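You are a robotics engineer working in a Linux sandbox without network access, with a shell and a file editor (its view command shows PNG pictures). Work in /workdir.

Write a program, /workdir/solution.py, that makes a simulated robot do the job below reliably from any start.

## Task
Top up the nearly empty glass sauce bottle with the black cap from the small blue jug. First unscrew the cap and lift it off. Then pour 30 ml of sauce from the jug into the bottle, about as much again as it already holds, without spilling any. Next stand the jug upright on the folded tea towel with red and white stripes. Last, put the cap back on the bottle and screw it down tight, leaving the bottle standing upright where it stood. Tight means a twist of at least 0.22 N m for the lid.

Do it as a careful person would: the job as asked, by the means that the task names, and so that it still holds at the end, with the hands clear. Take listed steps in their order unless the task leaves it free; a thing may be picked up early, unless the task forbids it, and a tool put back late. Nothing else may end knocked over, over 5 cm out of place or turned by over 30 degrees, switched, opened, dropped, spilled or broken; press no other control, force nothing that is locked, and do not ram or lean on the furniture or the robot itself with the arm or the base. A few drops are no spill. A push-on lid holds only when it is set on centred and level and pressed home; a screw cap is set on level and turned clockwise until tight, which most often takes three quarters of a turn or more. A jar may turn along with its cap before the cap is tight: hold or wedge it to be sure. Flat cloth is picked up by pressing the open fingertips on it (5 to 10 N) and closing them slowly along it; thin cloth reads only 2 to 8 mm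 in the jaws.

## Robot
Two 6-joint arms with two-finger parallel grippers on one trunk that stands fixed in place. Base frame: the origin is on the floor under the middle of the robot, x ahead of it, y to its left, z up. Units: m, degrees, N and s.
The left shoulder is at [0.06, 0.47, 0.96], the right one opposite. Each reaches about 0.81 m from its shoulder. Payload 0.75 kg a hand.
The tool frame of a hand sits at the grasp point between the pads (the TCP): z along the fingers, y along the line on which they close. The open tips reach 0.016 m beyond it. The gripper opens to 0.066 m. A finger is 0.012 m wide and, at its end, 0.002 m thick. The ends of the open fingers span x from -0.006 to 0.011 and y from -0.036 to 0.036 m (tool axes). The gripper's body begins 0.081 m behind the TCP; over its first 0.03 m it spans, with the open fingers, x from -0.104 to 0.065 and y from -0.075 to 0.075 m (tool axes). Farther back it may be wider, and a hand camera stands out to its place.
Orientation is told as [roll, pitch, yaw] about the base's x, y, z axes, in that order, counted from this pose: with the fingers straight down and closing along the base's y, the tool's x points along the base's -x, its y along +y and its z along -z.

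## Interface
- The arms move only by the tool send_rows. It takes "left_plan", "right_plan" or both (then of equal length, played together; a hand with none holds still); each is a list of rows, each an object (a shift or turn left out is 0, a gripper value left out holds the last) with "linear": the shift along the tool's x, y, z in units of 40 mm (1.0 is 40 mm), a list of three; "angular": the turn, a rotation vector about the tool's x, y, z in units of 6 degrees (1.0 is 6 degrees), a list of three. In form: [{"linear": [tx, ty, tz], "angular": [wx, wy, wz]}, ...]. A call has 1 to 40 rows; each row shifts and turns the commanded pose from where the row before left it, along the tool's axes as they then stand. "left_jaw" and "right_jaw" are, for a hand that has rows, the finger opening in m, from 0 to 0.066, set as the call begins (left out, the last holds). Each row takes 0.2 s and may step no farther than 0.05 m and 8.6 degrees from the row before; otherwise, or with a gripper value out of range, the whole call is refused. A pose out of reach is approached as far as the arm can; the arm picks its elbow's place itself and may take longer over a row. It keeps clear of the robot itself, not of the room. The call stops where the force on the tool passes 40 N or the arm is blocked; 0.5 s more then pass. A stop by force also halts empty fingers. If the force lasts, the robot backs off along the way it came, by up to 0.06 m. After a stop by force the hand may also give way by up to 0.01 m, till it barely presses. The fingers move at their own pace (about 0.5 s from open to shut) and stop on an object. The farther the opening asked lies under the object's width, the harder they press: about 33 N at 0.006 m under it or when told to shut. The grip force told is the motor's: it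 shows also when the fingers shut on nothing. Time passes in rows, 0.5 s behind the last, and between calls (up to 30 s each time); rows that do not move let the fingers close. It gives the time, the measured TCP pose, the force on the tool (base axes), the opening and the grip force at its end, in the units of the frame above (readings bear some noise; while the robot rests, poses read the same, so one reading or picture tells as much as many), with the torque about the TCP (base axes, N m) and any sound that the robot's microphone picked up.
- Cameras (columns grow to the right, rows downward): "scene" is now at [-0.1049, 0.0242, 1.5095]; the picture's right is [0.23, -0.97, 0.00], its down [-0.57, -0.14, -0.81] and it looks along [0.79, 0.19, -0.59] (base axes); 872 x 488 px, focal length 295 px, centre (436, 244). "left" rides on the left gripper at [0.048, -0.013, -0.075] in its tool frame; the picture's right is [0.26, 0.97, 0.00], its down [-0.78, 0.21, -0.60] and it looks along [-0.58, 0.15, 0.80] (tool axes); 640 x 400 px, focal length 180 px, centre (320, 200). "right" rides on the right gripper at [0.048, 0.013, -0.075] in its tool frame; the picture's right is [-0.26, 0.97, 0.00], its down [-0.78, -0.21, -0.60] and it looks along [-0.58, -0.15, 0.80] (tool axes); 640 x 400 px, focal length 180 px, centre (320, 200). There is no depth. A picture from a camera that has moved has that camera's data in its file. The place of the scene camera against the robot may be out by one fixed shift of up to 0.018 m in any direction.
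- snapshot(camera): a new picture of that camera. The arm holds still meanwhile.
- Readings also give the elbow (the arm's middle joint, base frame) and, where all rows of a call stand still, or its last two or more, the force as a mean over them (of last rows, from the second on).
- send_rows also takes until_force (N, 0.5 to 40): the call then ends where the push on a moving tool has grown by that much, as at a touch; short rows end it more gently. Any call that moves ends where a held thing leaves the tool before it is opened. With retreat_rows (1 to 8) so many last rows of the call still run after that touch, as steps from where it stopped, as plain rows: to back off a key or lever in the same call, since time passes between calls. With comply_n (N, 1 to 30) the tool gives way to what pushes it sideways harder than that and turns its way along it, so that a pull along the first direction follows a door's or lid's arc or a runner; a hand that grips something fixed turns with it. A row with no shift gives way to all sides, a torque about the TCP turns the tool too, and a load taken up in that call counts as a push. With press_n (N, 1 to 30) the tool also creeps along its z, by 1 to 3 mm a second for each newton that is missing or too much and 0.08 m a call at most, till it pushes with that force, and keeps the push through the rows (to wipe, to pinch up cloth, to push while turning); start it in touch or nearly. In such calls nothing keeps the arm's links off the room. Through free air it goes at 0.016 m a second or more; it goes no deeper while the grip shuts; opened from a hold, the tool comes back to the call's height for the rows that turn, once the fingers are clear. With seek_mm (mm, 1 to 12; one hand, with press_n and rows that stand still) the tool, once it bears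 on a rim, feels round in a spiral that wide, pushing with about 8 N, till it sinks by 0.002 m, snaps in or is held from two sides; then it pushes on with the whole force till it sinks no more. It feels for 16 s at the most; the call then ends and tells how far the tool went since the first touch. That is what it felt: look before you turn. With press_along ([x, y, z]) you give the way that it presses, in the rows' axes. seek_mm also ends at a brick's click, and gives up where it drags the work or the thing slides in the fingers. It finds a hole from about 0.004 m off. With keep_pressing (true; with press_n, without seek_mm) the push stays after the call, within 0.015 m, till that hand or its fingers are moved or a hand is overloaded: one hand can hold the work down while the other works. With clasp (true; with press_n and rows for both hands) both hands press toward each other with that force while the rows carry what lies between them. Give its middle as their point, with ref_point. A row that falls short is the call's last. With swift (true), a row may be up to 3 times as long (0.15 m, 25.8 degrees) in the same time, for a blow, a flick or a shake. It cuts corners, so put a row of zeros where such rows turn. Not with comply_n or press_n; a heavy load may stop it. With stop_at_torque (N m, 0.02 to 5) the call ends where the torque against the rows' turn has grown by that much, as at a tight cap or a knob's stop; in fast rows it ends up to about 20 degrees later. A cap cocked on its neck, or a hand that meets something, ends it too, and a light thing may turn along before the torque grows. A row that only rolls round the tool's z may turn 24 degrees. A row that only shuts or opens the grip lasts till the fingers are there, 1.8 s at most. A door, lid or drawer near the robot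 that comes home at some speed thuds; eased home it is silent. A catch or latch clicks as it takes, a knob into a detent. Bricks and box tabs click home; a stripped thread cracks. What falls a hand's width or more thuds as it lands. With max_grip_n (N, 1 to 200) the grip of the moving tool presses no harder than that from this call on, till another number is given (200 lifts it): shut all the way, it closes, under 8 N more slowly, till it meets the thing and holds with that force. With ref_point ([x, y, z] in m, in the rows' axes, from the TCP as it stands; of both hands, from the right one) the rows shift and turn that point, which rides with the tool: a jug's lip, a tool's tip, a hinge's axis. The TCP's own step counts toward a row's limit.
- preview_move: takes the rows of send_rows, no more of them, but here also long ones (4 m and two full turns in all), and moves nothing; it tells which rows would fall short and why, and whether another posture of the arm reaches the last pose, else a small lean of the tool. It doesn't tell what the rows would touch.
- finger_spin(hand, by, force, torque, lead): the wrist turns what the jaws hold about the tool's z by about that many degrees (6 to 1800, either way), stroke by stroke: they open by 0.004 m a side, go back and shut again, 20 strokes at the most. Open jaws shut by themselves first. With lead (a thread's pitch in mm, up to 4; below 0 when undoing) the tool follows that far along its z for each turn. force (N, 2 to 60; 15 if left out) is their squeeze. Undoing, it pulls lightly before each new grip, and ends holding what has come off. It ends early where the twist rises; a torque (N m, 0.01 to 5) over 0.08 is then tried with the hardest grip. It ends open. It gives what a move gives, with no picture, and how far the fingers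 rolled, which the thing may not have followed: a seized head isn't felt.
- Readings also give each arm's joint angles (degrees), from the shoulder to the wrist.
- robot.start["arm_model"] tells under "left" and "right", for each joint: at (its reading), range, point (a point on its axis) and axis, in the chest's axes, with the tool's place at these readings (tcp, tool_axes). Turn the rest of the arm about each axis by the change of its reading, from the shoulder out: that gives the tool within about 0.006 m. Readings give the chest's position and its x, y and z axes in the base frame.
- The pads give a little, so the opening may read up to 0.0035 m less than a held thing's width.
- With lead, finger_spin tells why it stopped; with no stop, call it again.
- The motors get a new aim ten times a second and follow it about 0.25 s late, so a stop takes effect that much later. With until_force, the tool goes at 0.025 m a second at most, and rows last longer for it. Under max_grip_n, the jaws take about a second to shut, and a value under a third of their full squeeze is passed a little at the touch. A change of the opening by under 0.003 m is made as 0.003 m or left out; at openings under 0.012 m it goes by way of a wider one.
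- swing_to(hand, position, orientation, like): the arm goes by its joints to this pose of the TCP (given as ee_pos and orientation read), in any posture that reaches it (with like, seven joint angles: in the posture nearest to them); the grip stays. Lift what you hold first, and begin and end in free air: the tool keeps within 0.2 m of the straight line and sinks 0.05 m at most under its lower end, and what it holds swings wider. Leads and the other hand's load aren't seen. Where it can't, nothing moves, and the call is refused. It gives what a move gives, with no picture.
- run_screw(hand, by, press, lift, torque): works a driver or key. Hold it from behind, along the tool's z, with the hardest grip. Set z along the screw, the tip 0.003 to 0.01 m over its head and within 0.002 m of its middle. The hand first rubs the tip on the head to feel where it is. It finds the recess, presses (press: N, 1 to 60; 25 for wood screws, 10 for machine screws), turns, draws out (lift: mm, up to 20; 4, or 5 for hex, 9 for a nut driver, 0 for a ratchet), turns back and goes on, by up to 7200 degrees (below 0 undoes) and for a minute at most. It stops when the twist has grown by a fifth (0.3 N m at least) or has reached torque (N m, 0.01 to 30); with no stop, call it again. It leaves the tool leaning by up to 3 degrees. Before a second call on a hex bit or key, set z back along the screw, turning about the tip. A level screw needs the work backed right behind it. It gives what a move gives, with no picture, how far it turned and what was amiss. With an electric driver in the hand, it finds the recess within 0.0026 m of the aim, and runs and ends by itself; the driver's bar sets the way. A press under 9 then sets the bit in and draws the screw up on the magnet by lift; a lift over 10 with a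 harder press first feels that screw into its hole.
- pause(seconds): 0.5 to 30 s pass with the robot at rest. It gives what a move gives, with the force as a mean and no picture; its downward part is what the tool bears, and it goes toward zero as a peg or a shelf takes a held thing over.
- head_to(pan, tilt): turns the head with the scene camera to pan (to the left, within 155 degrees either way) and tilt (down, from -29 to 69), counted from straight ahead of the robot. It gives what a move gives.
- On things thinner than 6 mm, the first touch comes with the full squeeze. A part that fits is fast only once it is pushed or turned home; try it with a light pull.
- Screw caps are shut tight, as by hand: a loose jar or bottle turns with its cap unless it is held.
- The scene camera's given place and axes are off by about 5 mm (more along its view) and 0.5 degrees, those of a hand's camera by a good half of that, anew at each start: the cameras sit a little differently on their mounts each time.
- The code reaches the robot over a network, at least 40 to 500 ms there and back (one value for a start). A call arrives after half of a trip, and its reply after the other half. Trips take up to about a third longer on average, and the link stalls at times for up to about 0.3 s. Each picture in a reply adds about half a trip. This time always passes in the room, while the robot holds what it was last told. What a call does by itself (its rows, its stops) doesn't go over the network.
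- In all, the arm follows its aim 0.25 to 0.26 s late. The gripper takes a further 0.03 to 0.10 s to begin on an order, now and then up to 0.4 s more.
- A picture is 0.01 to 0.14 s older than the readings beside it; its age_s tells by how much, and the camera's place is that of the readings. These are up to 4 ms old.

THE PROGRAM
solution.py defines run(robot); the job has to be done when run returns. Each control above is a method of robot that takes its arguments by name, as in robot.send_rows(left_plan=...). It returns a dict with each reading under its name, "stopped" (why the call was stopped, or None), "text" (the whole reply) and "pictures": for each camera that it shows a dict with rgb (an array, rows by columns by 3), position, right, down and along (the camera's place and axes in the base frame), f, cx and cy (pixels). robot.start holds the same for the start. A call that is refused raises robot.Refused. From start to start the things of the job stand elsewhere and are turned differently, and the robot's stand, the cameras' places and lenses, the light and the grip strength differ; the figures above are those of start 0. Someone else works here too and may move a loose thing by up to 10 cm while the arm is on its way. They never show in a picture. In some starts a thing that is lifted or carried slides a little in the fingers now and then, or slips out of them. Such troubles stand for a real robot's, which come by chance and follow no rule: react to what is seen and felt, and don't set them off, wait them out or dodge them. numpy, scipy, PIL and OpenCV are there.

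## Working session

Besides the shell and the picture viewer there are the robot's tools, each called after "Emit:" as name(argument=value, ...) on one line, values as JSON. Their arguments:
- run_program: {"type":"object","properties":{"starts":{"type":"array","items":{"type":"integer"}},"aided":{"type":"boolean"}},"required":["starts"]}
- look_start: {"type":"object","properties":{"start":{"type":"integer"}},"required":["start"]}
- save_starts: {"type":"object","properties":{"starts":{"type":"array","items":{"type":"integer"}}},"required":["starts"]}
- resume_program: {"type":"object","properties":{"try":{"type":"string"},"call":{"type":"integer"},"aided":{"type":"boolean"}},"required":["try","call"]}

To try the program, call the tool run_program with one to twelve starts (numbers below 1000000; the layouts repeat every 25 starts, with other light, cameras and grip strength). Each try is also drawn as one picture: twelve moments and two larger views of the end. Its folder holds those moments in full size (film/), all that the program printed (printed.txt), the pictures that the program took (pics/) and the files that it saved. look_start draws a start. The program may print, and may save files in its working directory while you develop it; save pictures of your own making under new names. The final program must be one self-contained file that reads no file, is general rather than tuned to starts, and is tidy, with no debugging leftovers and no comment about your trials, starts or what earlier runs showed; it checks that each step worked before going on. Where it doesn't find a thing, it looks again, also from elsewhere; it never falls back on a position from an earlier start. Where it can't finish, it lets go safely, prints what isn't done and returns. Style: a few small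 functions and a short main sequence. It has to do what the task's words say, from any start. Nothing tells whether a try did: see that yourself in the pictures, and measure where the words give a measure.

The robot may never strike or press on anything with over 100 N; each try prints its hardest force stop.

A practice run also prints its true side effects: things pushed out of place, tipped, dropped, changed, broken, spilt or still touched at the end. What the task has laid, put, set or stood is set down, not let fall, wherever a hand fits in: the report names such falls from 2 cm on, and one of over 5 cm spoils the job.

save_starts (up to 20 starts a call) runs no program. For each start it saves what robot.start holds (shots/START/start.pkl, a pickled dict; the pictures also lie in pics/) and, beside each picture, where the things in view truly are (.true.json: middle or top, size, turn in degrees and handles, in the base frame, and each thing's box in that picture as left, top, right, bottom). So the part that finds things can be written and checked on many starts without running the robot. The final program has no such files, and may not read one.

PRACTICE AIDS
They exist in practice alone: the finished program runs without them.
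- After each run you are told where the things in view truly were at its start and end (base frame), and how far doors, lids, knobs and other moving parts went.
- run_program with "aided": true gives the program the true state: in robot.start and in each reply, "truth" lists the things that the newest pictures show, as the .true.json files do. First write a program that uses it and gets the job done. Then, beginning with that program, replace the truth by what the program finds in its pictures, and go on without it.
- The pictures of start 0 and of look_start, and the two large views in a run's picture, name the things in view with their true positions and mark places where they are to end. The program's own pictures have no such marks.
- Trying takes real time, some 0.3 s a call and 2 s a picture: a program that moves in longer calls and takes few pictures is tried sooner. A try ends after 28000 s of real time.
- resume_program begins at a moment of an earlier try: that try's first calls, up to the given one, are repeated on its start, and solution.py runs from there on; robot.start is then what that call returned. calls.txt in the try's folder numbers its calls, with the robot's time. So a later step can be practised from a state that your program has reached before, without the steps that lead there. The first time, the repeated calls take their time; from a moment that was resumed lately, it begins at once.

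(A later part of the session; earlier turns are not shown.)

```bash
cd /workdir; ls; wc -l src/* dev/*; cat mk.sh mock.sh
```

```text
__pycache__
dev
mk.sh
mock.sh
pics
runs
shots
solution.py
src
src_old1
start0
   130 src/a_geom.py
   123 src/b_vis.py
   182 src/c_fit.py
    97 src/d_scene.py
   140 src/e_hand.py
   281 src/f_plan.py
   402 src/g_job.py
    23 dev/S.py
    50 dev/arm0.py
    50 dev/bund.py
     4 dev/cache.py
     1 dev/cfg.py
    18 dev/cons.py
    11 dev/dbg.py
    22 dev/e1.py
    20 dev/e2.py
    21 dev/e3.py
    26 dev/e4.py
    28 dev/e5.py
    29 dev/e6.py
    14 dev/e7.py
    44 dev/f1.py
    48 dev/f2.py
    22 dev/f3.py
    27 dev/f4.py
    60 dev/f5.py
    22 dev/f6.py
    31 dev/f7.py
    30 dev/feas.py
    13 dev/fing.py
   107 dev/fing2.py
    18 dev/fitfr.py
    69 dev/fitjug.py
     4 dev/g1.py
    29 dev/g2.py
    13 dev/g3.py
    21 dev/g4.py
    15 dev/gmap.py
    30 dev/layouts.py
    93 dev/lib0.py
    74 dev/log.py
    29 dev/loop.py
    17 dev/many.py
    15 dev/many2.py
   114 dev/mock.py
    12 dev/mont.py
    22 dev/obs.py
    10 dev/old.py
    18 dev/plot.py
    14 dev/pmap.py
    17 dev/q1.py
     7 dev/rect.py
     6 dev/refit.py
     4 dev/res.py
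     8 dev/sh.py
     4 dev/sub.py
    30 dev/t1.py
    17 dev/t2.py
    18 dev/t3.py
     8 dev/tmap.py
    18 dev/tplan.py
    14 dev/tplan2.py
    11 dev/tplan3.py
     9 dev/tscene.py
    24 dev/var.py
    80 dev/vis0.py
     7 dev/vr.py
    23 dev/vz.py
    24 dev/w1.py
     9 dev/w2.py
    13 dev/zoom.py
  3044 total
#!/bin/bash
cd /workdir; cat src/a_geom.py > solution.py; for f in b_vis c_fit d_scene e_hand f_plan g_job; do printf '\n\n' >> solution.py; python3 -c "print(open('src/$f.py').read().strip())" >> solution.py; done
for f in "$@"; do cat dev/$f.py >> solution.py; done; python3 -m py_compile solution.py
export OMP_NUM_THREADS=1 OPENBLAS_NUM_THREADS=1; cd /workdir; R=${1:-"range(25)"}; (python3 dev/mock.py "list($R)[::2]" > /tmp/m0 2>&1 & python3 dev/mock.py "list($R)[1::2]" > /tmp/m1 2>&1; wait); cat /tmp/m0 /tmp/m1 | grep -v '^ *$' | sed -E 's/calls [0-9]+ clock [0-9]+//; s/(trickle|fetch_[a-z_]*)\///g'
```

```bash
cd /workdir; cat src/a_geom.py src/e_hand.py
```

```text
"""Top up the sauce bottle from the blue jug.

The arms' readings are centimetres off, so every grasp is steered by fitting a model of the
thing to pictures from the hand that takes it. Poses are 4 x 4 matrices, in metres and degrees.
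"""
from collections import namedtuple
from contextlib import suppress
from functools import cache, cached_property
from itertools import chain, cycle, product
from types import SimpleNamespace

import cv2
import numpy as np
from numpy.linalg import inv, norm
from scipy.ndimage import distance_transform_edt, gaussian_filter1d
from scipy.spatial.distance import cdist


class Trouble(Exception):
    """A step could not be done."""


# ---------------------------------------------------------------- geometry

def turn(x=0.0, y=0.0, z=0.0):
    """The pose that turns by a rotation vector."""
    pose = np.eye(4)
    pose[:3, :3] = cv2.Rodrigues(np.radians([x, y, z], dtype=float))[0]
    return pose


def shift(x=0.0, y=0.0, z=0.0):
    pose = np.eye(4)
    pose[:3, 3] = x, y, z
    return pose


def put(pose, place):
    """The same orientation at another place."""
    return shift(*(place - pose[:3, 3])) @ pose


def apply(pose, points):
    return np.asarray(points) @ pose[:3, :3].T + pose[:3, 3]


def spin(pose):
    """The rotation vector of a pose."""
    return np.degrees(cv2.Rodrigues(pose[:3, :3].copy())[0][:, 0])


def nudge(pose, step, pivot):
    """Shift by step[:3] and turn by step[3:] about the pivot."""
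    return shift(*(pivot + step[:3])) @ turn(*step[3:]) @ shift(*-pivot) @ pose


def bearing(vector):
    return np.degrees(np.arctan2(vector[1], vector[0]))


def wrap(angle):
    return (angle + 180) % 360 - 180


def lean(pose):
    return np.degrees(np.arccos(np.clip(pose[2, 2], -1, 1)))


def pointing(heading, dip, roll=0.0):
    """Fingers toward a heading, dipped below the level; without roll the camera is underneath."""
    return turn(z=heading) @ turn(y=dip + 90) @ turn(z=roll)


def glide(start, end, step=0.03, angle=6.0):
    """Poses from one to the other, starting and stopping softly."""
    way, twist = (end - start)[:3, 3], spin(end @ inv(start))
    count = int(np.ceil(1.5 * max(norm(way) / step, norm(twist) / angle, 0.5)))
    shares = (1 - np.cos(np.linspace(0, np.pi, count + 1)[1:])) / 2
    return [nudge(start, np.r_[way, twist] * share, start[:3, 3]) for share in shares]


# ---------------------------------------------------------------- arm kinematics

UPPER_ARM, FOREARM, WRIST, CRANK = 0.3059, 0.3, 0.1997, 11.25
LOWEST = np.array([-170, -100, 28, -168, 10, -168])
HIGHEST = np.array([170, 66, 170, 168, 122, 168])


def shoulder(side):
    return np.array([0.06, 0.47 * side, 0.96])


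def inward(side, pose, way):
    """The pose drawn level toward the shoulder."""
    return shift(*apply(turn(z=bearing(pose[:3, 3] - shoulder(side))), [-way, 0, 0])) @ pose


def raised(side, pose, rise):
    """A higher pose for which the arm need not stretch."""
    return shift(z=rise) @ inward(side, pose, 0.35 * max(rise, 0))


def forward(side, joints):
    """The tool's pose; side is 1 for the left arm and -1 for the right."""
    a, b, c, d, e, f = joints
    return (shift(*shoulder(side)) @ turn(z=-side * a) @ turn(y=b + CRANK) @ shift(z=UPPER_ARM)
            @ turn(y=c - CRANK) @ shift(z=FOREARM) @ turn(z=-side * d) @ turn(y=e)
            @ turn(z=-side * f) @ shift(z=WRIST))


def inverse(side, pose):
    """The joint angles for a pose, with the wrist bent the way it is at rest."""
    reach = apply(pose, [0, 0, -WRIST]) - shoulder(side)
    span = min(norm(reach), UPPER_ARM + FOREARM - 1e-4)
    angle = lambda a, b, c: np.degrees(np.arccos(np.clip((a * a + b * b - c * c) / (2 * a * b), -1, 1)))
    bend = 180 - angle(UPPER_ARM, FOREARM, span)
    lift = np.degrees(np.arccos(reach[2] / norm(reach))) - angle(UPPER_ARM, span, FOREARM)
    rest = turn(y=-lift - bend) @ turn(z=-bearing(reach)) @ pose
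    return np.array([-side * bearing(reach), lift - CRANK, bend + CRANK,
                     -side * bearing(rest[:2, 2]), lean(rest), -side * bearing(rest[2, :2] * [-1, 1])])


def trace(side, poses):
    return np.array([inverse(side, pose) for pose in poses])


def leeway(path, elbow=0):
    """The fewest degrees by which a run of joint angles stays within the joints' ranges, the elbow bent."""
    path = np.unwrap(path, axis=0, period=360)
    return min((path - LOWEST).min(), (HIGHEST - path).min(), path[:, 2].min() - elbow)
# ---------------------------------------------------------------- hands

PLAY = np.array([0.16, 0.9, 0.4, 0.08, 0.15, 0.1])
SAG = np.array([0, 0.95, 0.4, 0, 0.2, 0])
OPEN, ALOFT = 0.066, 1.16


def rows_between(start, end):
    count = int(max(norm((end - start)[:3, 3]) / 0.048, norm(spin(inv(start) @ end)) / 8.4)) + 1
    way, twist = (end - start)[:3, 3] / count, spin(inv(start) @ end) / count
    return [{'linear': (way @ (start @ turn(*twist * k))[:3, :3] / 0.04).tolist(), 'angular': (twist / 6).tolist()}
            for k in range(count)]


class Hand:
    """An arm with sticky joints: its aim leads by their play while it moves, and rests in the middle of it."""

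    def __init__(self, robot, name, readings):
        self.robot, self.name, self.readings = robot, name, readings
        self.side = 1 if name == 'left' else -1
        self.aim, self.bias = self.pose, -SAG
        picture = robot.start['pictures'][name]
        self.eye = inv(self.pose) @ find_eye(View(picture), self.pose, self.opening)
        self.home, self.gape, self.held, self.cover = self.pose, OPEN, None, []

    @property
    def pose(self):
        roll, pitch, yaw = self.readings[self.name + '_orientation']
        return shift(*self.readings[self.name + '_ee_pos']) @ turn(z=yaw) @ turn(y=pitch) @ turn(x=roll) @ turn(y=180)

    @property
    def joints(self):
        return inverse(self.side, self.pose)

    @property
    def opening(self):
        return self.readings[self.name + '_grip_width']

    @property
    def load(self):
        """The pose of what the hand holds."""
        return self.pose @ self.held

    def send(self, rows, jaw=None, **options):
        """Play rows; gives why they were stopped, if they were."""
        if jaw is not None:
            options[self.name + '_jaw'], self.gape = jaw, jaw or self.gape
        for first in range(0, len(rows), 40):
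            self.readings.update(self.robot.send_rows(**{self.name + '_plan': rows[first:first + 40]}, **options))
            stopped = self.readings['stopped']
            if stopped:
                self.aim = self.pose
                if 'left the tool' in stopped:
                    self.held = None
                return stopped

    def follow(self, path, jaw=None, rest=True):
        """Go along a run of joint angles."""
        aims, way, last = [self.aim], np.zeros(6), self.joints
        for joints in path:
            moving = np.abs(joints - last) > 0.04
            way, last = np.where(moving, np.sign(joints - last), way), np.where(moving, joints, last)
            aims.append(forward(self.side, joints + self.bias + PLAY * way))
        if rest:
            aims += [aims[-1]] * 3 + [forward(self.side, path[-1] + self.bias)]
        self.aim = aims[-1]
        stopped = self.send([row for pair in zip(aims, aims[1:]) for row in rows_between(*pair)], jaw)
        if stopped:
            raise Trouble(f'the {self.name} hand was stopped: {stopped}')

    def move(self, pose, within=0.004, step=0.03, angle=6.0, jaw=None):
        """Go straight to a pose, and correct what the friction leaves."""
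        path = trace(self.side, [self.pose] + glide(self.pose, pose, step, angle))
        if leeway(path) < -8:
            raise Trouble(f'the {self.name} arm cannot go that way')
        self.follow(path[1:], jaw)
        for _ in range(3):
            if norm((pose - self.pose)[:3, 3]) < within:
                break
            self.bias = np.clip(self.bias + path[-1] - self.joints, -SAG - 1.5, -SAG + 1.5)
            self.follow(path[-1:])

    def swing(self, pose, jaw=None):
        """Go to a pose, or as near as the joints allow, by turning them evenly."""
        near = trace(self.side, [inward(self.side, pose, way) for way in np.arange(0, 0.15, 0.01)])
        start, end = self.joints, np.clip(near[np.argmax(near[:, 2] > 40)], LOWEST - 4, HIGHEST + 4)
        shares = (1 - np.cos(np.linspace(0, np.pi, int(np.abs(end - start).max() / 4) + 4)[1:])) / 2
        self.bias = -SAG
        self.follow(start + shares[:, None] * (end - start), jaw)

    def travel(self, pose, jaw=None):
        """Go to a pose by way of the free air over the counter."""
        for stop in (self.pose, pose):
            if stop[2, 3] < ALOFT - 0.02:
                self.swing(raised(self.side, stop, ALOFT - stop[2, 3]))
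        self.swing(pose, jaw)

    def carry(self, pose, **how):
        self.move(pose @ inv(self.held), **how)

    def facing(self, heading):
        """The turn of the held thing, upright, at which the fingers point toward a heading."""
        return turn(z=heading - bearing(inv(self.held)[:3, 2]))

    def roll(self, to, step=10, **options):
        """Turn the last joint to an angle; gives whether a stop ended that."""
        angle = self.side * (self.joints[5] - to)
        count = int(abs(angle) / step) + 1
        self.aim = self.aim @ turn(z=angle)
        return bool(self.send([{'angular': [0, 0, angle / count / 6]}] * count, **options))

    def grip(self, opening):
        self.send([{}] * 4, opening)
        return self.opening

    def let_go(self, back=0.07):
        self.grip(self.gape)
        self.held, self.cover = None, []
        self.move(self.pose @ shift(z=-back), within=0.01, step=0.015)

    def look(self):
        view = View(self.robot.snapshot(camera=self.name)['pictures'][self.name])
        view.pose = self.pose @ self.eye
        view.hide(finger_shape(self.opening) + self.cover, self.pose)
        view.clear[362:] = 0
        return view

    def find(self, shape, guess, loose, tilt, twist=15, view=None):
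        view = view or self.look()
        found = [locate(view, shape, guess, loose, tilt, twist)]
        if found[0][1] < 0.25:
            found.append(locate(view, shape, guess, max(loose, 0.025), 10, 30))
        pose, quality = max(found, key=lambda entry: entry[1])
        if quality < 0.22:
            raise Trouble(f'the {self.name} hand does not see its thing where it should be')
        return pose

    def check(self, shape, loose=0.006, tilt=6, twist=10):
        """See how the thing sits in the fingers now."""
        self.held = inv(self.pose) @ self.find(shape, self.load, loose, tilt, twist)
```

```bash
cd /workdir; cat src/f_plan.py
```

```text
# ---------------------------------------------------------------- grips and plans

LEFT, RIGHT = 1, -1
LIP, MOUTH = np.array([0.0385, 0, 0.1]), 0.168
STAGES = (18, 0.075, 0.03), (30, 0.02), (72, 0.013)
STATION, ASIDE = shift(0.3, 0.06, 1.05), shift(0.36, -0.36, 1.14)
TILTED = shift(0.3, 0.04, 1.05) @ turn(z=120) @ turn(y=30) @ turn(z=-120)
HAND = np.vstack([box((-26, 27), range(-75, 76, 30), (-81, -111)), box((40, 62), (-25, 25), (-72, -92)),
                  box((-110, -70), (-21, 21), (-95, -140)), box((-35, 35), (-35, 35), (-150, -195, -240)),
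                  box((-20, 20), (-50, 50), [-45])])


def upright(pose):
    """The same axis and foot, without the turn about that axis."""
    sideways = np.cross([0, 0, 1], pose[:3, 2])
    return put(turn(*sideways / (norm(sideways) + 1e-9) * lean(pose)), pose[:3, 3])


def neck_grip(heading, dip):
    return shift(z=0.14) @ pointing(heading, dip) @ shift(-0.003, 0, -0.008)


def body_grip(heading):
    return shift(z=0.075) @ pointing(heading, 14) @ shift(-0.003)


def cap_grip(roll):
    return shift(z=0.171) @ pointing(-60, 90, roll) @ shift(-0.001, 0, -0.0045)


def collar_grip(heading, dip):
    return shift(z=0.083) @ pointing(heading, dip) @ shift(-0.003, 0, -0.004)


@cache
def handle_grip(side):
    """One finger through the jug's handle, from its right (1) or its left (-1)."""
    (point,), (along,) = handle_line([0.7])
    pose = np.eye(4)
    pose[:3] = np.array([along, np.cross([0, side, 0], along), [0, side, 0], point]).T
    return pose @ turn(y=30) @ shift(-0.003, 0, -0.001)


def pouring(heading, tilt, rise, back=0.001):
    """The jug's pose against the bottle's foot, its lip over the mouth."""
    return turn(z=heading) @ shift(-back, 0, MOUTH + rise) @ turn(y=tilt) @ shift(*-LIP)


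def ready(bottle, heading):
    """The jug's pose before and after the pour, clear above the bottle."""
    return inward(RIGHT, bottle @ pouring(heading, -6, 0.14, 0.03), 0.06)


def parked(grip):
    """The right tool's pose that keeps what it holds out of the head's view of the counter."""
    return ASIDE @ turn(z=50 - bearing(grip[:3, 2])) @ grip


def bottle_posts(bottle):
    return [(bottle[:3, 3], 0.025, 0.11), (bottle[:3, 3], 0.016, 0.17)]


def jug_posts(jug):
    height = jug[2, 3] - COUNTER + 0.1
    return [(jug[:3, 3], 0.039, height), (apply(jug, [-0.055, 0, 0]), 0.02, height - 0.01)]


def costs(options, margins, prune):
    """The options that leave room, each with its cost; a margin of 1 is ample, one of 0 too tight."""
    limit = 1.0
    for option in options:
        cost = 0
        for margin in margins(*option):
            cost += np.exp(-4 * margin)
            if cost >= limit:
                break
        else:
            limit = cost if prune else limit
            yield option, -np.log(cost) / 4


def rank(options, margins):
    """The options that leave room, the roomiest first, each with its overall margin."""
    return sorted(costs(options, margins, False), key=lambda entry: -entry[1])


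def rate(options, margins):
    """The roomiest option and its overall margin."""
    return [(None, 0), *costs(options, margins, True)][-1]


def choose(what, options, margins):
    best = rate(options, margins)[0]
    if best is None:
        raise Trouble('no room to ' + what)
    return best


def ease(side, *poses):
    """The margin of the joints on the way through these poses."""
    way = [pose for pair in zip(poses, poses[1:]) for pose in glide(*pair, 0.15, 30)]
    return (leeway(trace(side, [poses[0]] + way), 46) + 4) / 13


def swept(tool):
    """Points of the hand as it comes up to a pose."""
    return np.vstack([apply(tool @ shift(z=-back), HAND) for back in (0, 0.04, 0.08)])


def left_margins(survey, tool, rise):
    """The margins for the left hand to come up to a thing and to lift it."""
    yield survey.gap(swept(tool)) / 0.05 + 0.1
    yield ease(LEFT, tool @ shift(z=-0.09), tool, raised(LEFT, tool, rise))


def right_margins(survey, thing, grip):
    """The margins for the right hand to come up to a thing and to carry it aside."""
    tool = thing @ grip
    yield ease(RIGHT, tool) + 1
    yield survey.gap(swept(tool) + [0, 0, 0.015]) / 0.05
    yield ease(RIGHT, tool @ shift(z=-0.08), tool, raised(RIGHT, tool, 0.21), parked(grip))


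def apart(points, place, radius, height):
    """How far the points stay from a round thing that stands at a place."""
    off = points - place
    return np.hypot(np.maximum(norm(off[:, :2], axis=1) - radius, 0), np.maximum(off[:, 2] - height, 0)).min()


def spots(depth, least):
    """Places that lie so deep inside an area, the deepest first."""
    places, depths = GRID[::4, ::4].reshape(-1, 3), depth[::4, ::4].ravel()
    return [shift(*places[k]) for k in np.argsort(-depths) if depths[k] > least and places[k, 0] < 0.7 and places[k, 1] < 0.3]


def plan_bottle_pick(survey, bottle):
    def margins(heading, dip):
        yield 1.5 - abs(dip - 30) / 20
        yield from left_margins(survey, upright(bottle) @ neck_grip(heading, dip), 0.13)

    return choose('take the bottle', product(range(-110, 41, 10), (30, 22, 38)), margins)


def plan_body_pick(survey, bottle):
    return choose('take the open bottle', product(range(0, 131, 10)),
                  lambda heading: right_margins(survey, upright(bottle), body_grip(heading)))[0]


def plan_handle(survey, jug):
    return choose("take the jug's handle", [(1,), (-1,)], lambda side: right_margins(survey, jug, handle_grip(side)))[0]


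def lookout(eye, azimuth, flip, dip, askance):
    """The left tool's pose against the bottle's foot, from which its camera sees the bottle past the cap."""
    camera = pointing(azimuth + 180, dip, 180 * flip) @ turn(x=-askance)
    return put(camera, apply(turn(z=azimuth), [0.18, 0, 0.165 + dip / 1000])) @ inv(eye)


class PourPlanner:
    """Where the spout points and from where the left hand watches, for a bottle at a place."""

    def __init__(self, survey, eye):
        self.survey, self.eye = survey, eye

    @staticmethod
    def sight(heading, aside, flip, dip):
        return (heading + aside) % 360, flip, dip, 26 if (aside > 0) == flip else 38

    @cache
    def pourer(self, place, side, heading):
        ways = [shift(*place) @ pouring(heading, *stage) @ handle_grip(side) for stage in STAGES]
        return min(ease(RIGHT, parked(handle_grip(side)), ready(shift(*place), heading) @ handle_grip(side), *ways),
                   self.survey.gap(apply(ways[1], HAND)) / 0.05)

    @cache
    def watcher(self, place, sight):
        tool = shift(*place) @ lookout(self.eye, *sight)
        return min(ease(LEFT, tool @ shift(z=-0.04), tool), self.survey.gap(swept(tool)) / 0.05 + 0.1)

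    @cache
    def between(self, side, sight):
        watcher = apply(lookout(self.eye, *sight), np.vstack([HAND, box((-15, 15), (-15, 15), [20])]))
        pourer = np.vstack([apply(handle_grip(side), HAND), *JUG_BODY[::2], JUG_BODY[-1]])
        return min(cdist(watcher, apply(pouring(0, *stage), pourer)).min() for stage in STAGES) / 0.04 - 0.3

    @cache
    def rate(self, place, side, label=None):
        def margins(heading, aside, flip, dip):
            yield self.pourer(place, side, heading)
            yield 2.5 * abs(np.sin(np.radians(aside))) - 1.0
            yield 1.6 - abs(dip - 20) / 35
            yield 2 if label is None else (abs(wrap(heading + aside - label)) - 55) / 50
            yield self.between(side, self.sight(0, aside, flip, dip))
            yield self.watcher(place, self.sight(heading, aside, flip, dip))

        headings = [heading for heading in range(-180, 180, 15) if self.pourer(place, side, heading) > 0]
        asides = [sign * angle for angle in (90, 75, 105, 60, 120, 45, 135) for sign in (side, -side)]
        return rate(product(headings, asides, (0, 1), (25, 5, 38)), margins)

    def plan(self, bottle, side):
        """The spout's heading, and the left tool's pose against the bottle's foot."""
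        best = self.rate(tuple(bottle[:3, 3]), side, bearing(bottle[:3, 0]))[0]
        if best is None:
            raise Trouble('no room to pour')
        return best[0], lookout(self.eye, *self.sight(*best))


def stand_options(survey, planner, side):
    """Spots and headings for standing the open bottle, pouring into it and taking it up again."""
    rests = [spot[:3, 3] for spot in spots(survey.cloth, 0.05)]

    def margins(spot, heading):
        yield (survey.room(spot[:3, 3]) - 0.028) / 0.035
        yield from right_margins(survey, spot, body_grip(heading))
        yield max((apart(swept(spot @ body_grip(heading)), rest, 0.045, 0.12) for rest in rests), default=0) / 0.05
        yield planner.rate(tuple(spot[:3, 3]), side)[1]

    return rank(product(spots(survey.ground, 0.035), range(20, 121, 10)), margins)


def rate_stand(options, jug, side):
    """The best of these options with the jug standing by, each out of the way of the hand that comes for the other."""
    tool = jug @ handle_grip(side)
    way = np.vstack([swept(tool), apply(raised(RIGHT, tool, 0.1), HAND)])

    def margins(stand, margin):
        spot, heading = stand
        yield margin
        yield (min(norm((spot - pose)[:2, 3]) for pose in (jug, tool, raised(RIGHT, jug, 0.12))) - 0.07) / 0.05
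        yield (apart(way, spot[:3, 3], 0.024, 0.17) - 0.005) / 0.05
        yield min(apart(swept(spot @ body_grip(heading)), *post) for post in jug_posts(jug)) / 0.05

    return rate(options, margins)


def plan_stand(survey, jug, side, eye):
    """Where the right hand stands the open bottle, and from which heading."""
    best = rate_stand(stand_options(survey, PourPlanner(survey, eye), side), jug, side)[0]
    if best is None:
        raise Trouble('no room to stand the bottle')
    return best[0]


def plan_jug_move(survey, start, eye):
    """How the left hand takes the jug, and where it stands it for the right hand, leaving room for the bottle."""
    def pick_margins(heading, dip):
        yield (abs(wrap(2 * heading + 180)) / 2 - 35) / 25
        yield (dip - 25) / 17
        yield from left_margins(survey, start @ collar_grip(heading, dip), 0.07)

    def rate_grip(jug):
        def margins(option, margin):
            grip = collar_grip(*option)
            yield margin
            yield from left_margins(survey, jug @ grip, 0.07)
            yield ease(LEFT, raised(LEFT, start @ grip, 0.07), shift(z=0.07) @ jug @ grip)
        return rate(grips, margins)

    def margins(spot, yaw, side):
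        jug = spot @ turn(z=yaw)
        yield (survey.room(spot[:3, 3]) - 0.03) / 0.035
        yield from right_margins(survey, jug, handle_grip(side))
        yield rate_stand(stands[side], jug, side)[1]
        yield rate_grip(jug)[1]

    grips, planner = rank(product(range(0, 360, 10), (45, 38, 31)), pick_margins), PourPlanner(survey, eye)
    stands = {side: stand_options(survey, planner, side) for side in (1, -1)}
    spot, yaw, _ = choose('move the jug', product(spots(survey.ground, 0.04), range(-180, 180, 15), (1, -1)), margins)
    return collar_grip(*rate_grip(spot @ turn(z=yaw))[0][0]), spot @ turn(z=yaw)


def plan_rest(survey, grip, way):
    """The jug's pose on the towel, out of the way of the hand that will come for the bottle."""
    def margins(spot, yaw):
        jug = spot @ turn(z=yaw) @ shift(z=0.017)
        yield (survey.cloth[survey.cells(spot[:3, 3])] - 0.028) / 0.04
        yield min(apart(way, *post) for post in jug_posts(jug)) / 0.05
        yield from right_margins(survey, jug, grip)

    spot, yaw = choose('stand the jug on the towel', product(spots(survey.cloth, 0.045), range(-180, 180, 15)), margins)
    return spot @ turn(z=yaw) @ shift(z=0.017)
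```

```bash
cd /workdir; cat src/g_job.py
```

```text
# ---------------------------------------------------------------- finding, taking and setting down

def scene(job):
    return View(job.robot.snapshot(camera='scene')['pictures']['scene'])


def outlooks(job):
    """Pictures of the counter: from the head, from the head turned, then from an empty hand."""
    yield scene(job)
    for pan in (32, -12, 10):
        job.robot.head_to(pan=pan, tilt=40)
        yield scene(job)
    for hand in (job.left, job.right):
        if hand.held is None:
            hand.swing(shift(0.38, 0.16 * hand.side, 1.2) @ pointing(-30 * hand.side, 40))
            view = hand.look()
            hand.swing(hand.home)
            yield view


def seek(job, shape, name):
    """Where a thing stands, and the head's picture of the counter."""
    for count, view in enumerate(outlooks(job)):
        pose, quality = search(view, shape)
        if quality > 0.27:
            return pose, view if count < 4 else scene(job)
    raise Trouble(f'the {name} is not to be seen on the counter')


def take(hand, shape, pose, grip, width, backs):
    """Home in on a thing that is in view and shut on it; grip gives the tool's pose for a pose of the thing."""
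    expected, pose = pose, hand.find(shape, pose, 0.04, 7, 20)
    for back, loose, tilt in zip(backs, (0.025, 0.006), (5, 2)):
        hand.move(grip(pose) @ shift(z=-back), within=0.002)
        pose = hand.find(shape, pose, loose, tilt)
    if norm(middle_of(shape, pose) - middle_of(shape, expected)) > 0.055:
        raise Trouble(f'what the {hand.name} hand came for has moved')
    hand.move(grip(pose), within=0.0015, step=0.01)
    held = inv(hand.pose) @ pose
    if abs(hand.grip(0) - width) > 0.004:
        raise Trouble(f'the {hand.name} hand did not get a proper hold')
    hand.held = held
    return pose


def pick(job, hand, shape, seen, grip, width, backs, opening=OPEN):
    """Take a thing from the counter and raise it a little; gives where it stood by this hand's readings."""
    straight = bearing(seen[:3, 3] - shoulder(hand.side))
    heading = straight + np.clip(wrap(bearing(grip(seen)[:3, 2]) - straight), -30, 30)
    hand.travel(shift(*grip(seen)[:2, 3], COUNTER + 0.09) @ pointing(heading, 40) @ shift(z=-0.17), opening)
    pose = take(hand, shape, job.drift @ seen, grip, width, backs)
    job.drift = shift(*(pose - seen)[:3, 3])
    grasped = hand.held
    hand.move(shift(z=0.03) @ hand.pose, step=0.008)
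    hand.check(shape, 0.01, 10)
    slid = hand.held @ inv(grasped)
    if norm(slid[:3, 3]) > 0.01 or norm(spin(slid)[:2]) > 16:
        set_down(hand, pose)
        raise Trouble(f'what the {hand.name} hand lifted slid in its fingers')
    return pose


def set_down(hand, pose):
    """Lower what the hand holds till the hand no longer follows, and leave it there."""
    tool, lags = pose @ inv(hand.held), []
    hand.move(shift(z=0.04) @ tool)
    for height in np.arange(0.035, -0.06, -0.005):
        hand.follow(trace(hand.side, [shift(z=height) @ tool]), rest=False)
        lags.append(hand.pose[2, 3] - tool[2, 3] - height)
        if lags[-1] > min(lags) + 0.008:
            hand.follow([hand.joints])
            hand.let_go()
            return hand.travel(hand.home)
    raise Trouble(f'the {hand.name} hand finds nothing to set its thing on')


def hoist(job, hand, height):
    """Raise what the hand holds, upright, to a height over the counter."""
    level = put(turn(z=bearing(hand.load[:3, 0])), hand.load[:3, 3])
    hand.carry(raised(hand.side, level, COUNTER + job.drift[2, 3] + height - level[2, 3]), step=0.02, angle=4)


def park(job):
    """Take what the right hand holds out of the head's view of the counter."""
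    right = job.right
    if norm((right.load - ASIDE)[:3, 3]) > 0.05:
        if right.load[2, 3] < COUNTER + 0.19:
            hoist(job, right, 0.21)
        right.move(parked(inv(right.held)))


def over_place(job):
    """The bottle's pose in the left hand, clear of everything near the place where it stood."""
    place = job.stood[:3, 3]
    return raised(LEFT, shift(*place) @ job.left.facing(bearing(place - shoulder(LEFT))), 0.135)


def fetch_bottle(job):
    """The left hand lifts the shut bottle by its neck; gives where it stood and how it was taken."""
    shape = bottle_shape(job.level)
    seen, view = seek(job, shape, 'bottle')
    heading, dip = plan_bottle_pick(Survey(view), seen)
    return seen, pick(job, job.left, shape, seen, lambda pose: upright(pose) @ neck_grip(heading, dip), 0.024, [0.05]), heading, dip


def fetch_jug(job):
    """The right hand lifts the jug by its handle."""
    if job.right.held is None:
        seen, view = seek(job, JUG, 'jug')
        job.side = plan_handle(Survey(view, seen), seen)
        grip = handle_grip(job.side)
        pick(job, job.right, JUG, seen, lambda pose: pose @ grip, 0.009, (0.06, 0.03), 0.032)
    park(job)


def fetch_open_bottle(job):
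    """The right hand lifts the open bottle by its body."""
    if job.right.held is None:
        shape = bottle_shape(job.level, capped=False)
        seen, view = seek(job, shape, 'open bottle')
        heading = plan_body_pick(Survey(view, posts=jug_posts(job.spot)), seen)
        pick(job, job.right, shape, seen, lambda pose: upright(pose) @ body_grip(heading), 0.046, (0.085, 0.05))
        park(job)


# ---------------------------------------------------------------- the cap

def offer(job, capped):
    """Hold the bottle aslant, its top toward the left hand; gives its shape with the sauce lying level."""
    right = job.right
    if lean(right.load) < 15:
        right.carry(STATION @ right.facing(90))
        right.carry(TILTED @ right.facing(90))
    shape = bottle_shape(job.level, right.load[2, :3], capped)
    right.check(shape[capped:])
    return shape


def grip_cap(job, roll):
    """Shut the left hand on the cap, which is on the bottle."""
    left = job.left
    left.swing(TILTED @ cap_grip(roll) @ shift(z=-0.09), 0.048)
    shape = offer(job, True)
    take(left, shape, job.right.load, lambda pose: upright(pose) @ cap_grip(roll), 0.028, (0.045, 0.022))
    with suppress(Trouble):
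        left.check(shape, 0.003, 2)
    left.held = turn(x=180) @ upright(turn(x=180) @ left.held @ shift(z=0.1558))
    left.cover = [apply(left.held @ shift(z=-0.1558), piece) for piece in CAP]


def withdraw(job):
    """Draw the left hand away from the bottle, with the cap if a light pull shows it loose; gives whether it was."""
    left, right = job.left, job.right
    before = inv(right.pose) @ left.pose
    left.follow(trace(LEFT, glide(left.pose, left.pose @ shift(z=-0.014), 0.004)))
    rise = -(inv(right.pose @ before) @ left.pose)[2, 3]
    print('rise', rise)
    if rise > 0.007 and left.opening > 0.02:
        left.move(left.pose @ shift(z=-0.05), within=0.01, step=0.01)
        return True
    left.follow([left.joints])
    left.let_go()
    return False


def seat_cap(job, across):
    """Hook the cap's lower edge over the neck and tip it on; gives whether it sank into place."""
    left, right = job.left, job.right

    def over(bottle, ahead, height, tilt):
        return upright(bottle) @ turn(z=90) @ shift(ahead / 1000, across, MOUTH + height / 1000) @ turn(y=tilt) @ inv(left.held)

    def feel(*keys):
        poses = [left.pose] + [over(bottle, *key) for key in keys]
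        left.follow(trace(LEFT, [pose for pair in zip(poses, poses[1:]) for pose in glide(*pair, 0.002, 2)]), rest=False)
        return [1000 * ((inv(base) @ left.load)[2, 3] - MOUTH) for base in (bottle, right.pose @ link)]

    if lean(right.load) < 15:
        left.swing(over(TILTED, 5, 80, 22))
    shape, bottle = offer(job, False), right.load
    for height, loose, tilt in ((45, 0.03, 7), (20, 0.008, 3), (12, 0.004, 2)):
        left.move(over(bottle, 5, height, 22), within=0.002)
        bottle = left.find(shape, bottle, loose, tilt)
    link = inv(right.pose) @ bottle
    left.move(over(bottle, 5, 10, 22), within=0.001)
    touch, rim = feel((5, -6, 22))
    sunk = rim - feel((5, touch + 2, 22), (-6, touch + 1.5, 22), (-5, touch - 4, 0), (-1, touch - 12, 0))[1]
    print('touch', touch, rim, 'sunk', sunk)
    return sunk > 4.5


# ---------------------------------------------------------------- the sauce

WANTED, PER_MM, PER_DEGREE = 30, 1.51, 2.15


def watch(job, shape, seen, tool):
    """Bring the left hand's camera beside the bottle; gives the bottle's pose by that hand's readings."""
    left = job.left
    left.travel(upright(job.drift @ seen) @ tool @ shift(z=-0.04))
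    bottle = left.find(shape, job.drift @ seen, 0.04, 7, 20)
    left.move(upright(bottle) @ tool)
    return left.find(shape, bottle, 0.008, 3)


def trickle(job, bottle, heading, jug):
    """Tilt the jug bit by bit, its lip steered over the mouth, till the sauce has risen far enough."""
    left, right = job.left, job.right
    tilt, loose, rises = 20, 0.03, iter((0.04, 0.02))
    while tilt < 88:
        view = left.look()
        job.level = gauge(view, bottle)
        job.first_level = job.first_level or job.level
        missing = WANTED - PER_MM * (job.level - job.first_level)
        if missing < 1.5:
            return
        if fit(view, bottle_shape(job.level, capped=False), bottle, bottle, [0.001] * 3 + [0.5] * 3)[1] < 0.2:
            raise Trouble('the bottle is no longer under the spout')
        jug = left.find(JUG, jug, loose, 300 * loose + 1, 300 * loose + 1, view)
        rise, before = next(rises, 0.013 + max(0, 42 - tilt) / 2500), right.load
        tilt += np.clip(0.75 * missing / PER_DEGREE, 0.8, 3.5)
        print('pour', round(job.level, 1), round(missing, 1), 'lip', ((apply(inv(upright(bottle) @ turn(z=heading)) @ jug, LIP) - [0, 0, MOUTH]) * 1000).round(1), spin(inv(upright(bottle) @ turn(z=heading)) @ jug).round(1), 'next', tilt)
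        right.carry(before @ inv(jug) @ upright(bottle) @ pouring(heading, tilt, rise), within=0.002, step=0.008, angle=2)
        job.robot.pause(seconds=1.5 if missing < 12 else 0.5)
        jug, loose = jug @ inv(before) @ right.load, 0.005
    raise Trouble('the jug gives no more sauce')


# ---------------------------------------------------------------- the steps of the job

def lift_bottle(job):
    """take up the bottle"""
    left, right = job.left, job.right
    if right.held is None:
        if left.held is None:
            job.place, job.stood, job.approach, job.dip = fetch_bottle(job)
            left.carry(over_place(job))
        label = -bearing(inv(left.held)[:3, 2])
        left.carry(STATION @ left.facing(-55 + np.clip(wrap(-40 - label), -30, 40)))
        right.swing(STATION @ body_grip(90) @ shift(z=-0.12))
        take(right, BOTTLE[2:], left.load, lambda pose: upright(pose) @ body_grip(90), 0.046, [0.06])
        left.let_go(0.1)
        left.swing(left.home)
    right.check(BOTTLE[1:])
    right.move(parked(inv(right.held)))


def move_jug(job):
    """stand the jug where the right hand can take its handle"""
    left = job.left
    if left.held is None:
        seen, view = seek(job, JUG, 'jug')
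        grip, job.spot = plan_jug_move(Survey(view, seen), seen, left.eye)
        pick(job, left, JUG, seen, lambda pose: pose @ grip, 0.06, (0.085, 0.055))
    hoist(job, left, 0.06)
    left.carry(shift(z=0.06) @ job.drift @ job.spot, step=0.02, angle=4)
    left.check(JUG)
    set_down(left, job.drift @ job.spot)
    seen, view = seek(job, JUG, 'jug')
    plan_handle(Survey(view, seen), seen)


def unscrew(job):
    """unscrew the cap and lift it off"""
    left, right = job.left, job.right
    if left.held is None:
        grip_cap(job, 160)
        left.roll(160)
        if not withdraw(job):
            raise Trouble('the cap is still on')
    left.swing(left.home)
    right.carry(STATION @ right.facing(90))
    right.move(parked(inv(right.held)))


def stand_bottle(job):
    """stand the open bottle near the jug"""
    right = job.right
    if right.held is not None:
        park(job)
        jug, view = seek(job, JUG, 'jug')
        spot, job.heading = plan_stand(Survey(view), jug, plan_handle(Survey(view, jug), jug), job.left.eye)
        right.carry(raised(RIGHT, job.drift @ spot @ right.facing(job.heading), 0.2))
        right.check(bottle_shape(job.level, capped=False))
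        set_down(right, job.drift @ spot @ right.facing(job.heading))


def pour(job):
    """pour 30 ml into the bottle"""
    left, right, shape = job.left, job.right, bottle_shape(job.level, capped=False)
    fetch_jug(job)
    seen, view = seek(job, shape, 'open bottle')
    heading, tool = PourPlanner(Survey(view), left.eye).plan(seen, job.side)
    base = upright(job.drift @ seen)
    try:
        bottle = watch(job, shape, seen, tool)
        right.carry(ready(base, heading))
        right.carry(base @ pouring(heading, *STAGES[0]))
        trickle(job, bottle, heading, shift(*(bottle - base)[:3, 3]) @ right.load)
    finally:
        if right.held is not None and lean(right.load) > 12:
            if lean(right.load) > 40:
                right.carry(right.load @ shift(*LIP) @ turn(y=-16) @ shift(0, 0, 0.005) @ shift(*-LIP), within=0.01, angle=4)
                job.robot.pause(seconds=1)
            right.carry(ready(base, heading))
            park(job)
        left.travel(left.home)


def rest_jug(job):
    """stand the jug on the towel"""
    right = job.right
    fetch_jug(job)
    bottle, view = seek(job, bottle_shape(job.level, capped=False), 'open bottle')
    right.check(JUG, tilt=10)
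    spot = plan_rest(Survey(view, posts=bottle_posts(bottle)), inv(right.held), swept(upright(bottle) @ body_grip(job.heading)))
    right.carry(raised(RIGHT, job.drift @ spot, 0.19))
    set_down(right, job.drift @ spot)
    job.spot, quality = search(scene(job), JUG, spot[:3, 3])
    if quality < 0.25 or norm((job.spot - spot)[:3, 3]) > 0.05:
        raise Trouble('the jug does not stand in the middle of the towel')


def screw_on(job):
    """put the cap back on and screw it tight"""
    left = job.left
    fetch_open_bottle(job)
    if left.held is None:
        grip_cap(job, -160)
    elif seat_cap(job, next(job.offsets)):
        job.turned = 0
        left.roll(155)
    else:
        withdraw(job)
        raise Trouble('the cap did not go onto the neck')
    start = left.joints[5]
    stopped = left.roll(-160, 6, stop_at_torque=0.35)
    job.turned += start - left.joints[5]
    print('turned', job.turned, stopped, left.readings['left_moment'])
    if stopped and job.turned < 150:
        left.roll(160)
    if withdraw(job) or not stopped or job.turned < 150:
        raise Trouble('the cap is not tight')
    left.swing(left.home)


def return_bottle(job):
    """stand the bottle where it stood"""
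    left, right, shape = job.left, job.right, bottle_shape(job.level)
    if left.held is None and right.held is None:
        fetch_bottle(job)
    elif left.held is None:
        right.carry(STATION @ right.facing(90))
        right.check(shape[1:], twist=90)
        heading = -55 + np.clip(wrap(bearing(right.load[:3, 0]) - bearing(job.stood[:3, 0]) + job.approach + 55), -30, 40)
        left.swing(STATION @ neck_grip(heading, job.dip) @ shift(z=-0.12), OPEN)
        take(left, shape, right.load, lambda pose: upright(pose) @ neck_grip(heading, job.dip), 0.024, [0.06])
        right.let_go(0.1)
        right.swing(right.home)
    left.carry(over_place(job))
    left.check(shape)
    set_down(left, upright(job.stood) @ left.facing(job.approach))
    bottle, quality = search(scene(job), shape, job.place[:3, 3])
    if quality < 0.22 or norm((bottle - job.place)[:3, 3]) > 0.04:
        raise Trouble('the bottle does not stand where it stood')


STEPS = [lift_bottle, move_jug, unscrew, stand_bottle, pour, rest_jug, screw_on, return_bottle]


def recover(job):
    """Send the empty hands home."""
    for hand in (job.left, job.right):
        if hand.opening < 0.004:
            hand.held = None
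        if hand.held is None and norm((hand.pose - hand.home)[:3, 3]) > 0.04:
            with suppress(Trouble):
                hand.let_go()
            hand.travel(hand.home)


def attempt(step, job):
    """Try a step a few times; gives whether it worked."""
    for _ in range(5):
        try:
            step(job)
            return True
        except (Trouble, job.robot.Refused) as trouble:
            print(f'Trying to {step.__doc__}: {trouble}.')
        with suppress(Trouble, job.robot.Refused):
            recover(job)
    return False


def run(robot):
    readings = dict(robot.start)
    job = SimpleNamespace(robot=robot, left=Hand(robot, 'left', readings), right=Hand(robot, 'right', readings),
                          drift=np.eye(4), level=24, first_level=None, turned=0, offsets=cycle((0, 0.0015, -0.0015, 0.003, -0.003)))
    for count, step in enumerate(STEPS):
        if not attempt(step, job):
            return print('Not done:', '; '.join(step.__doc__ for step in STEPS[count:]))
    print('Done.')
```

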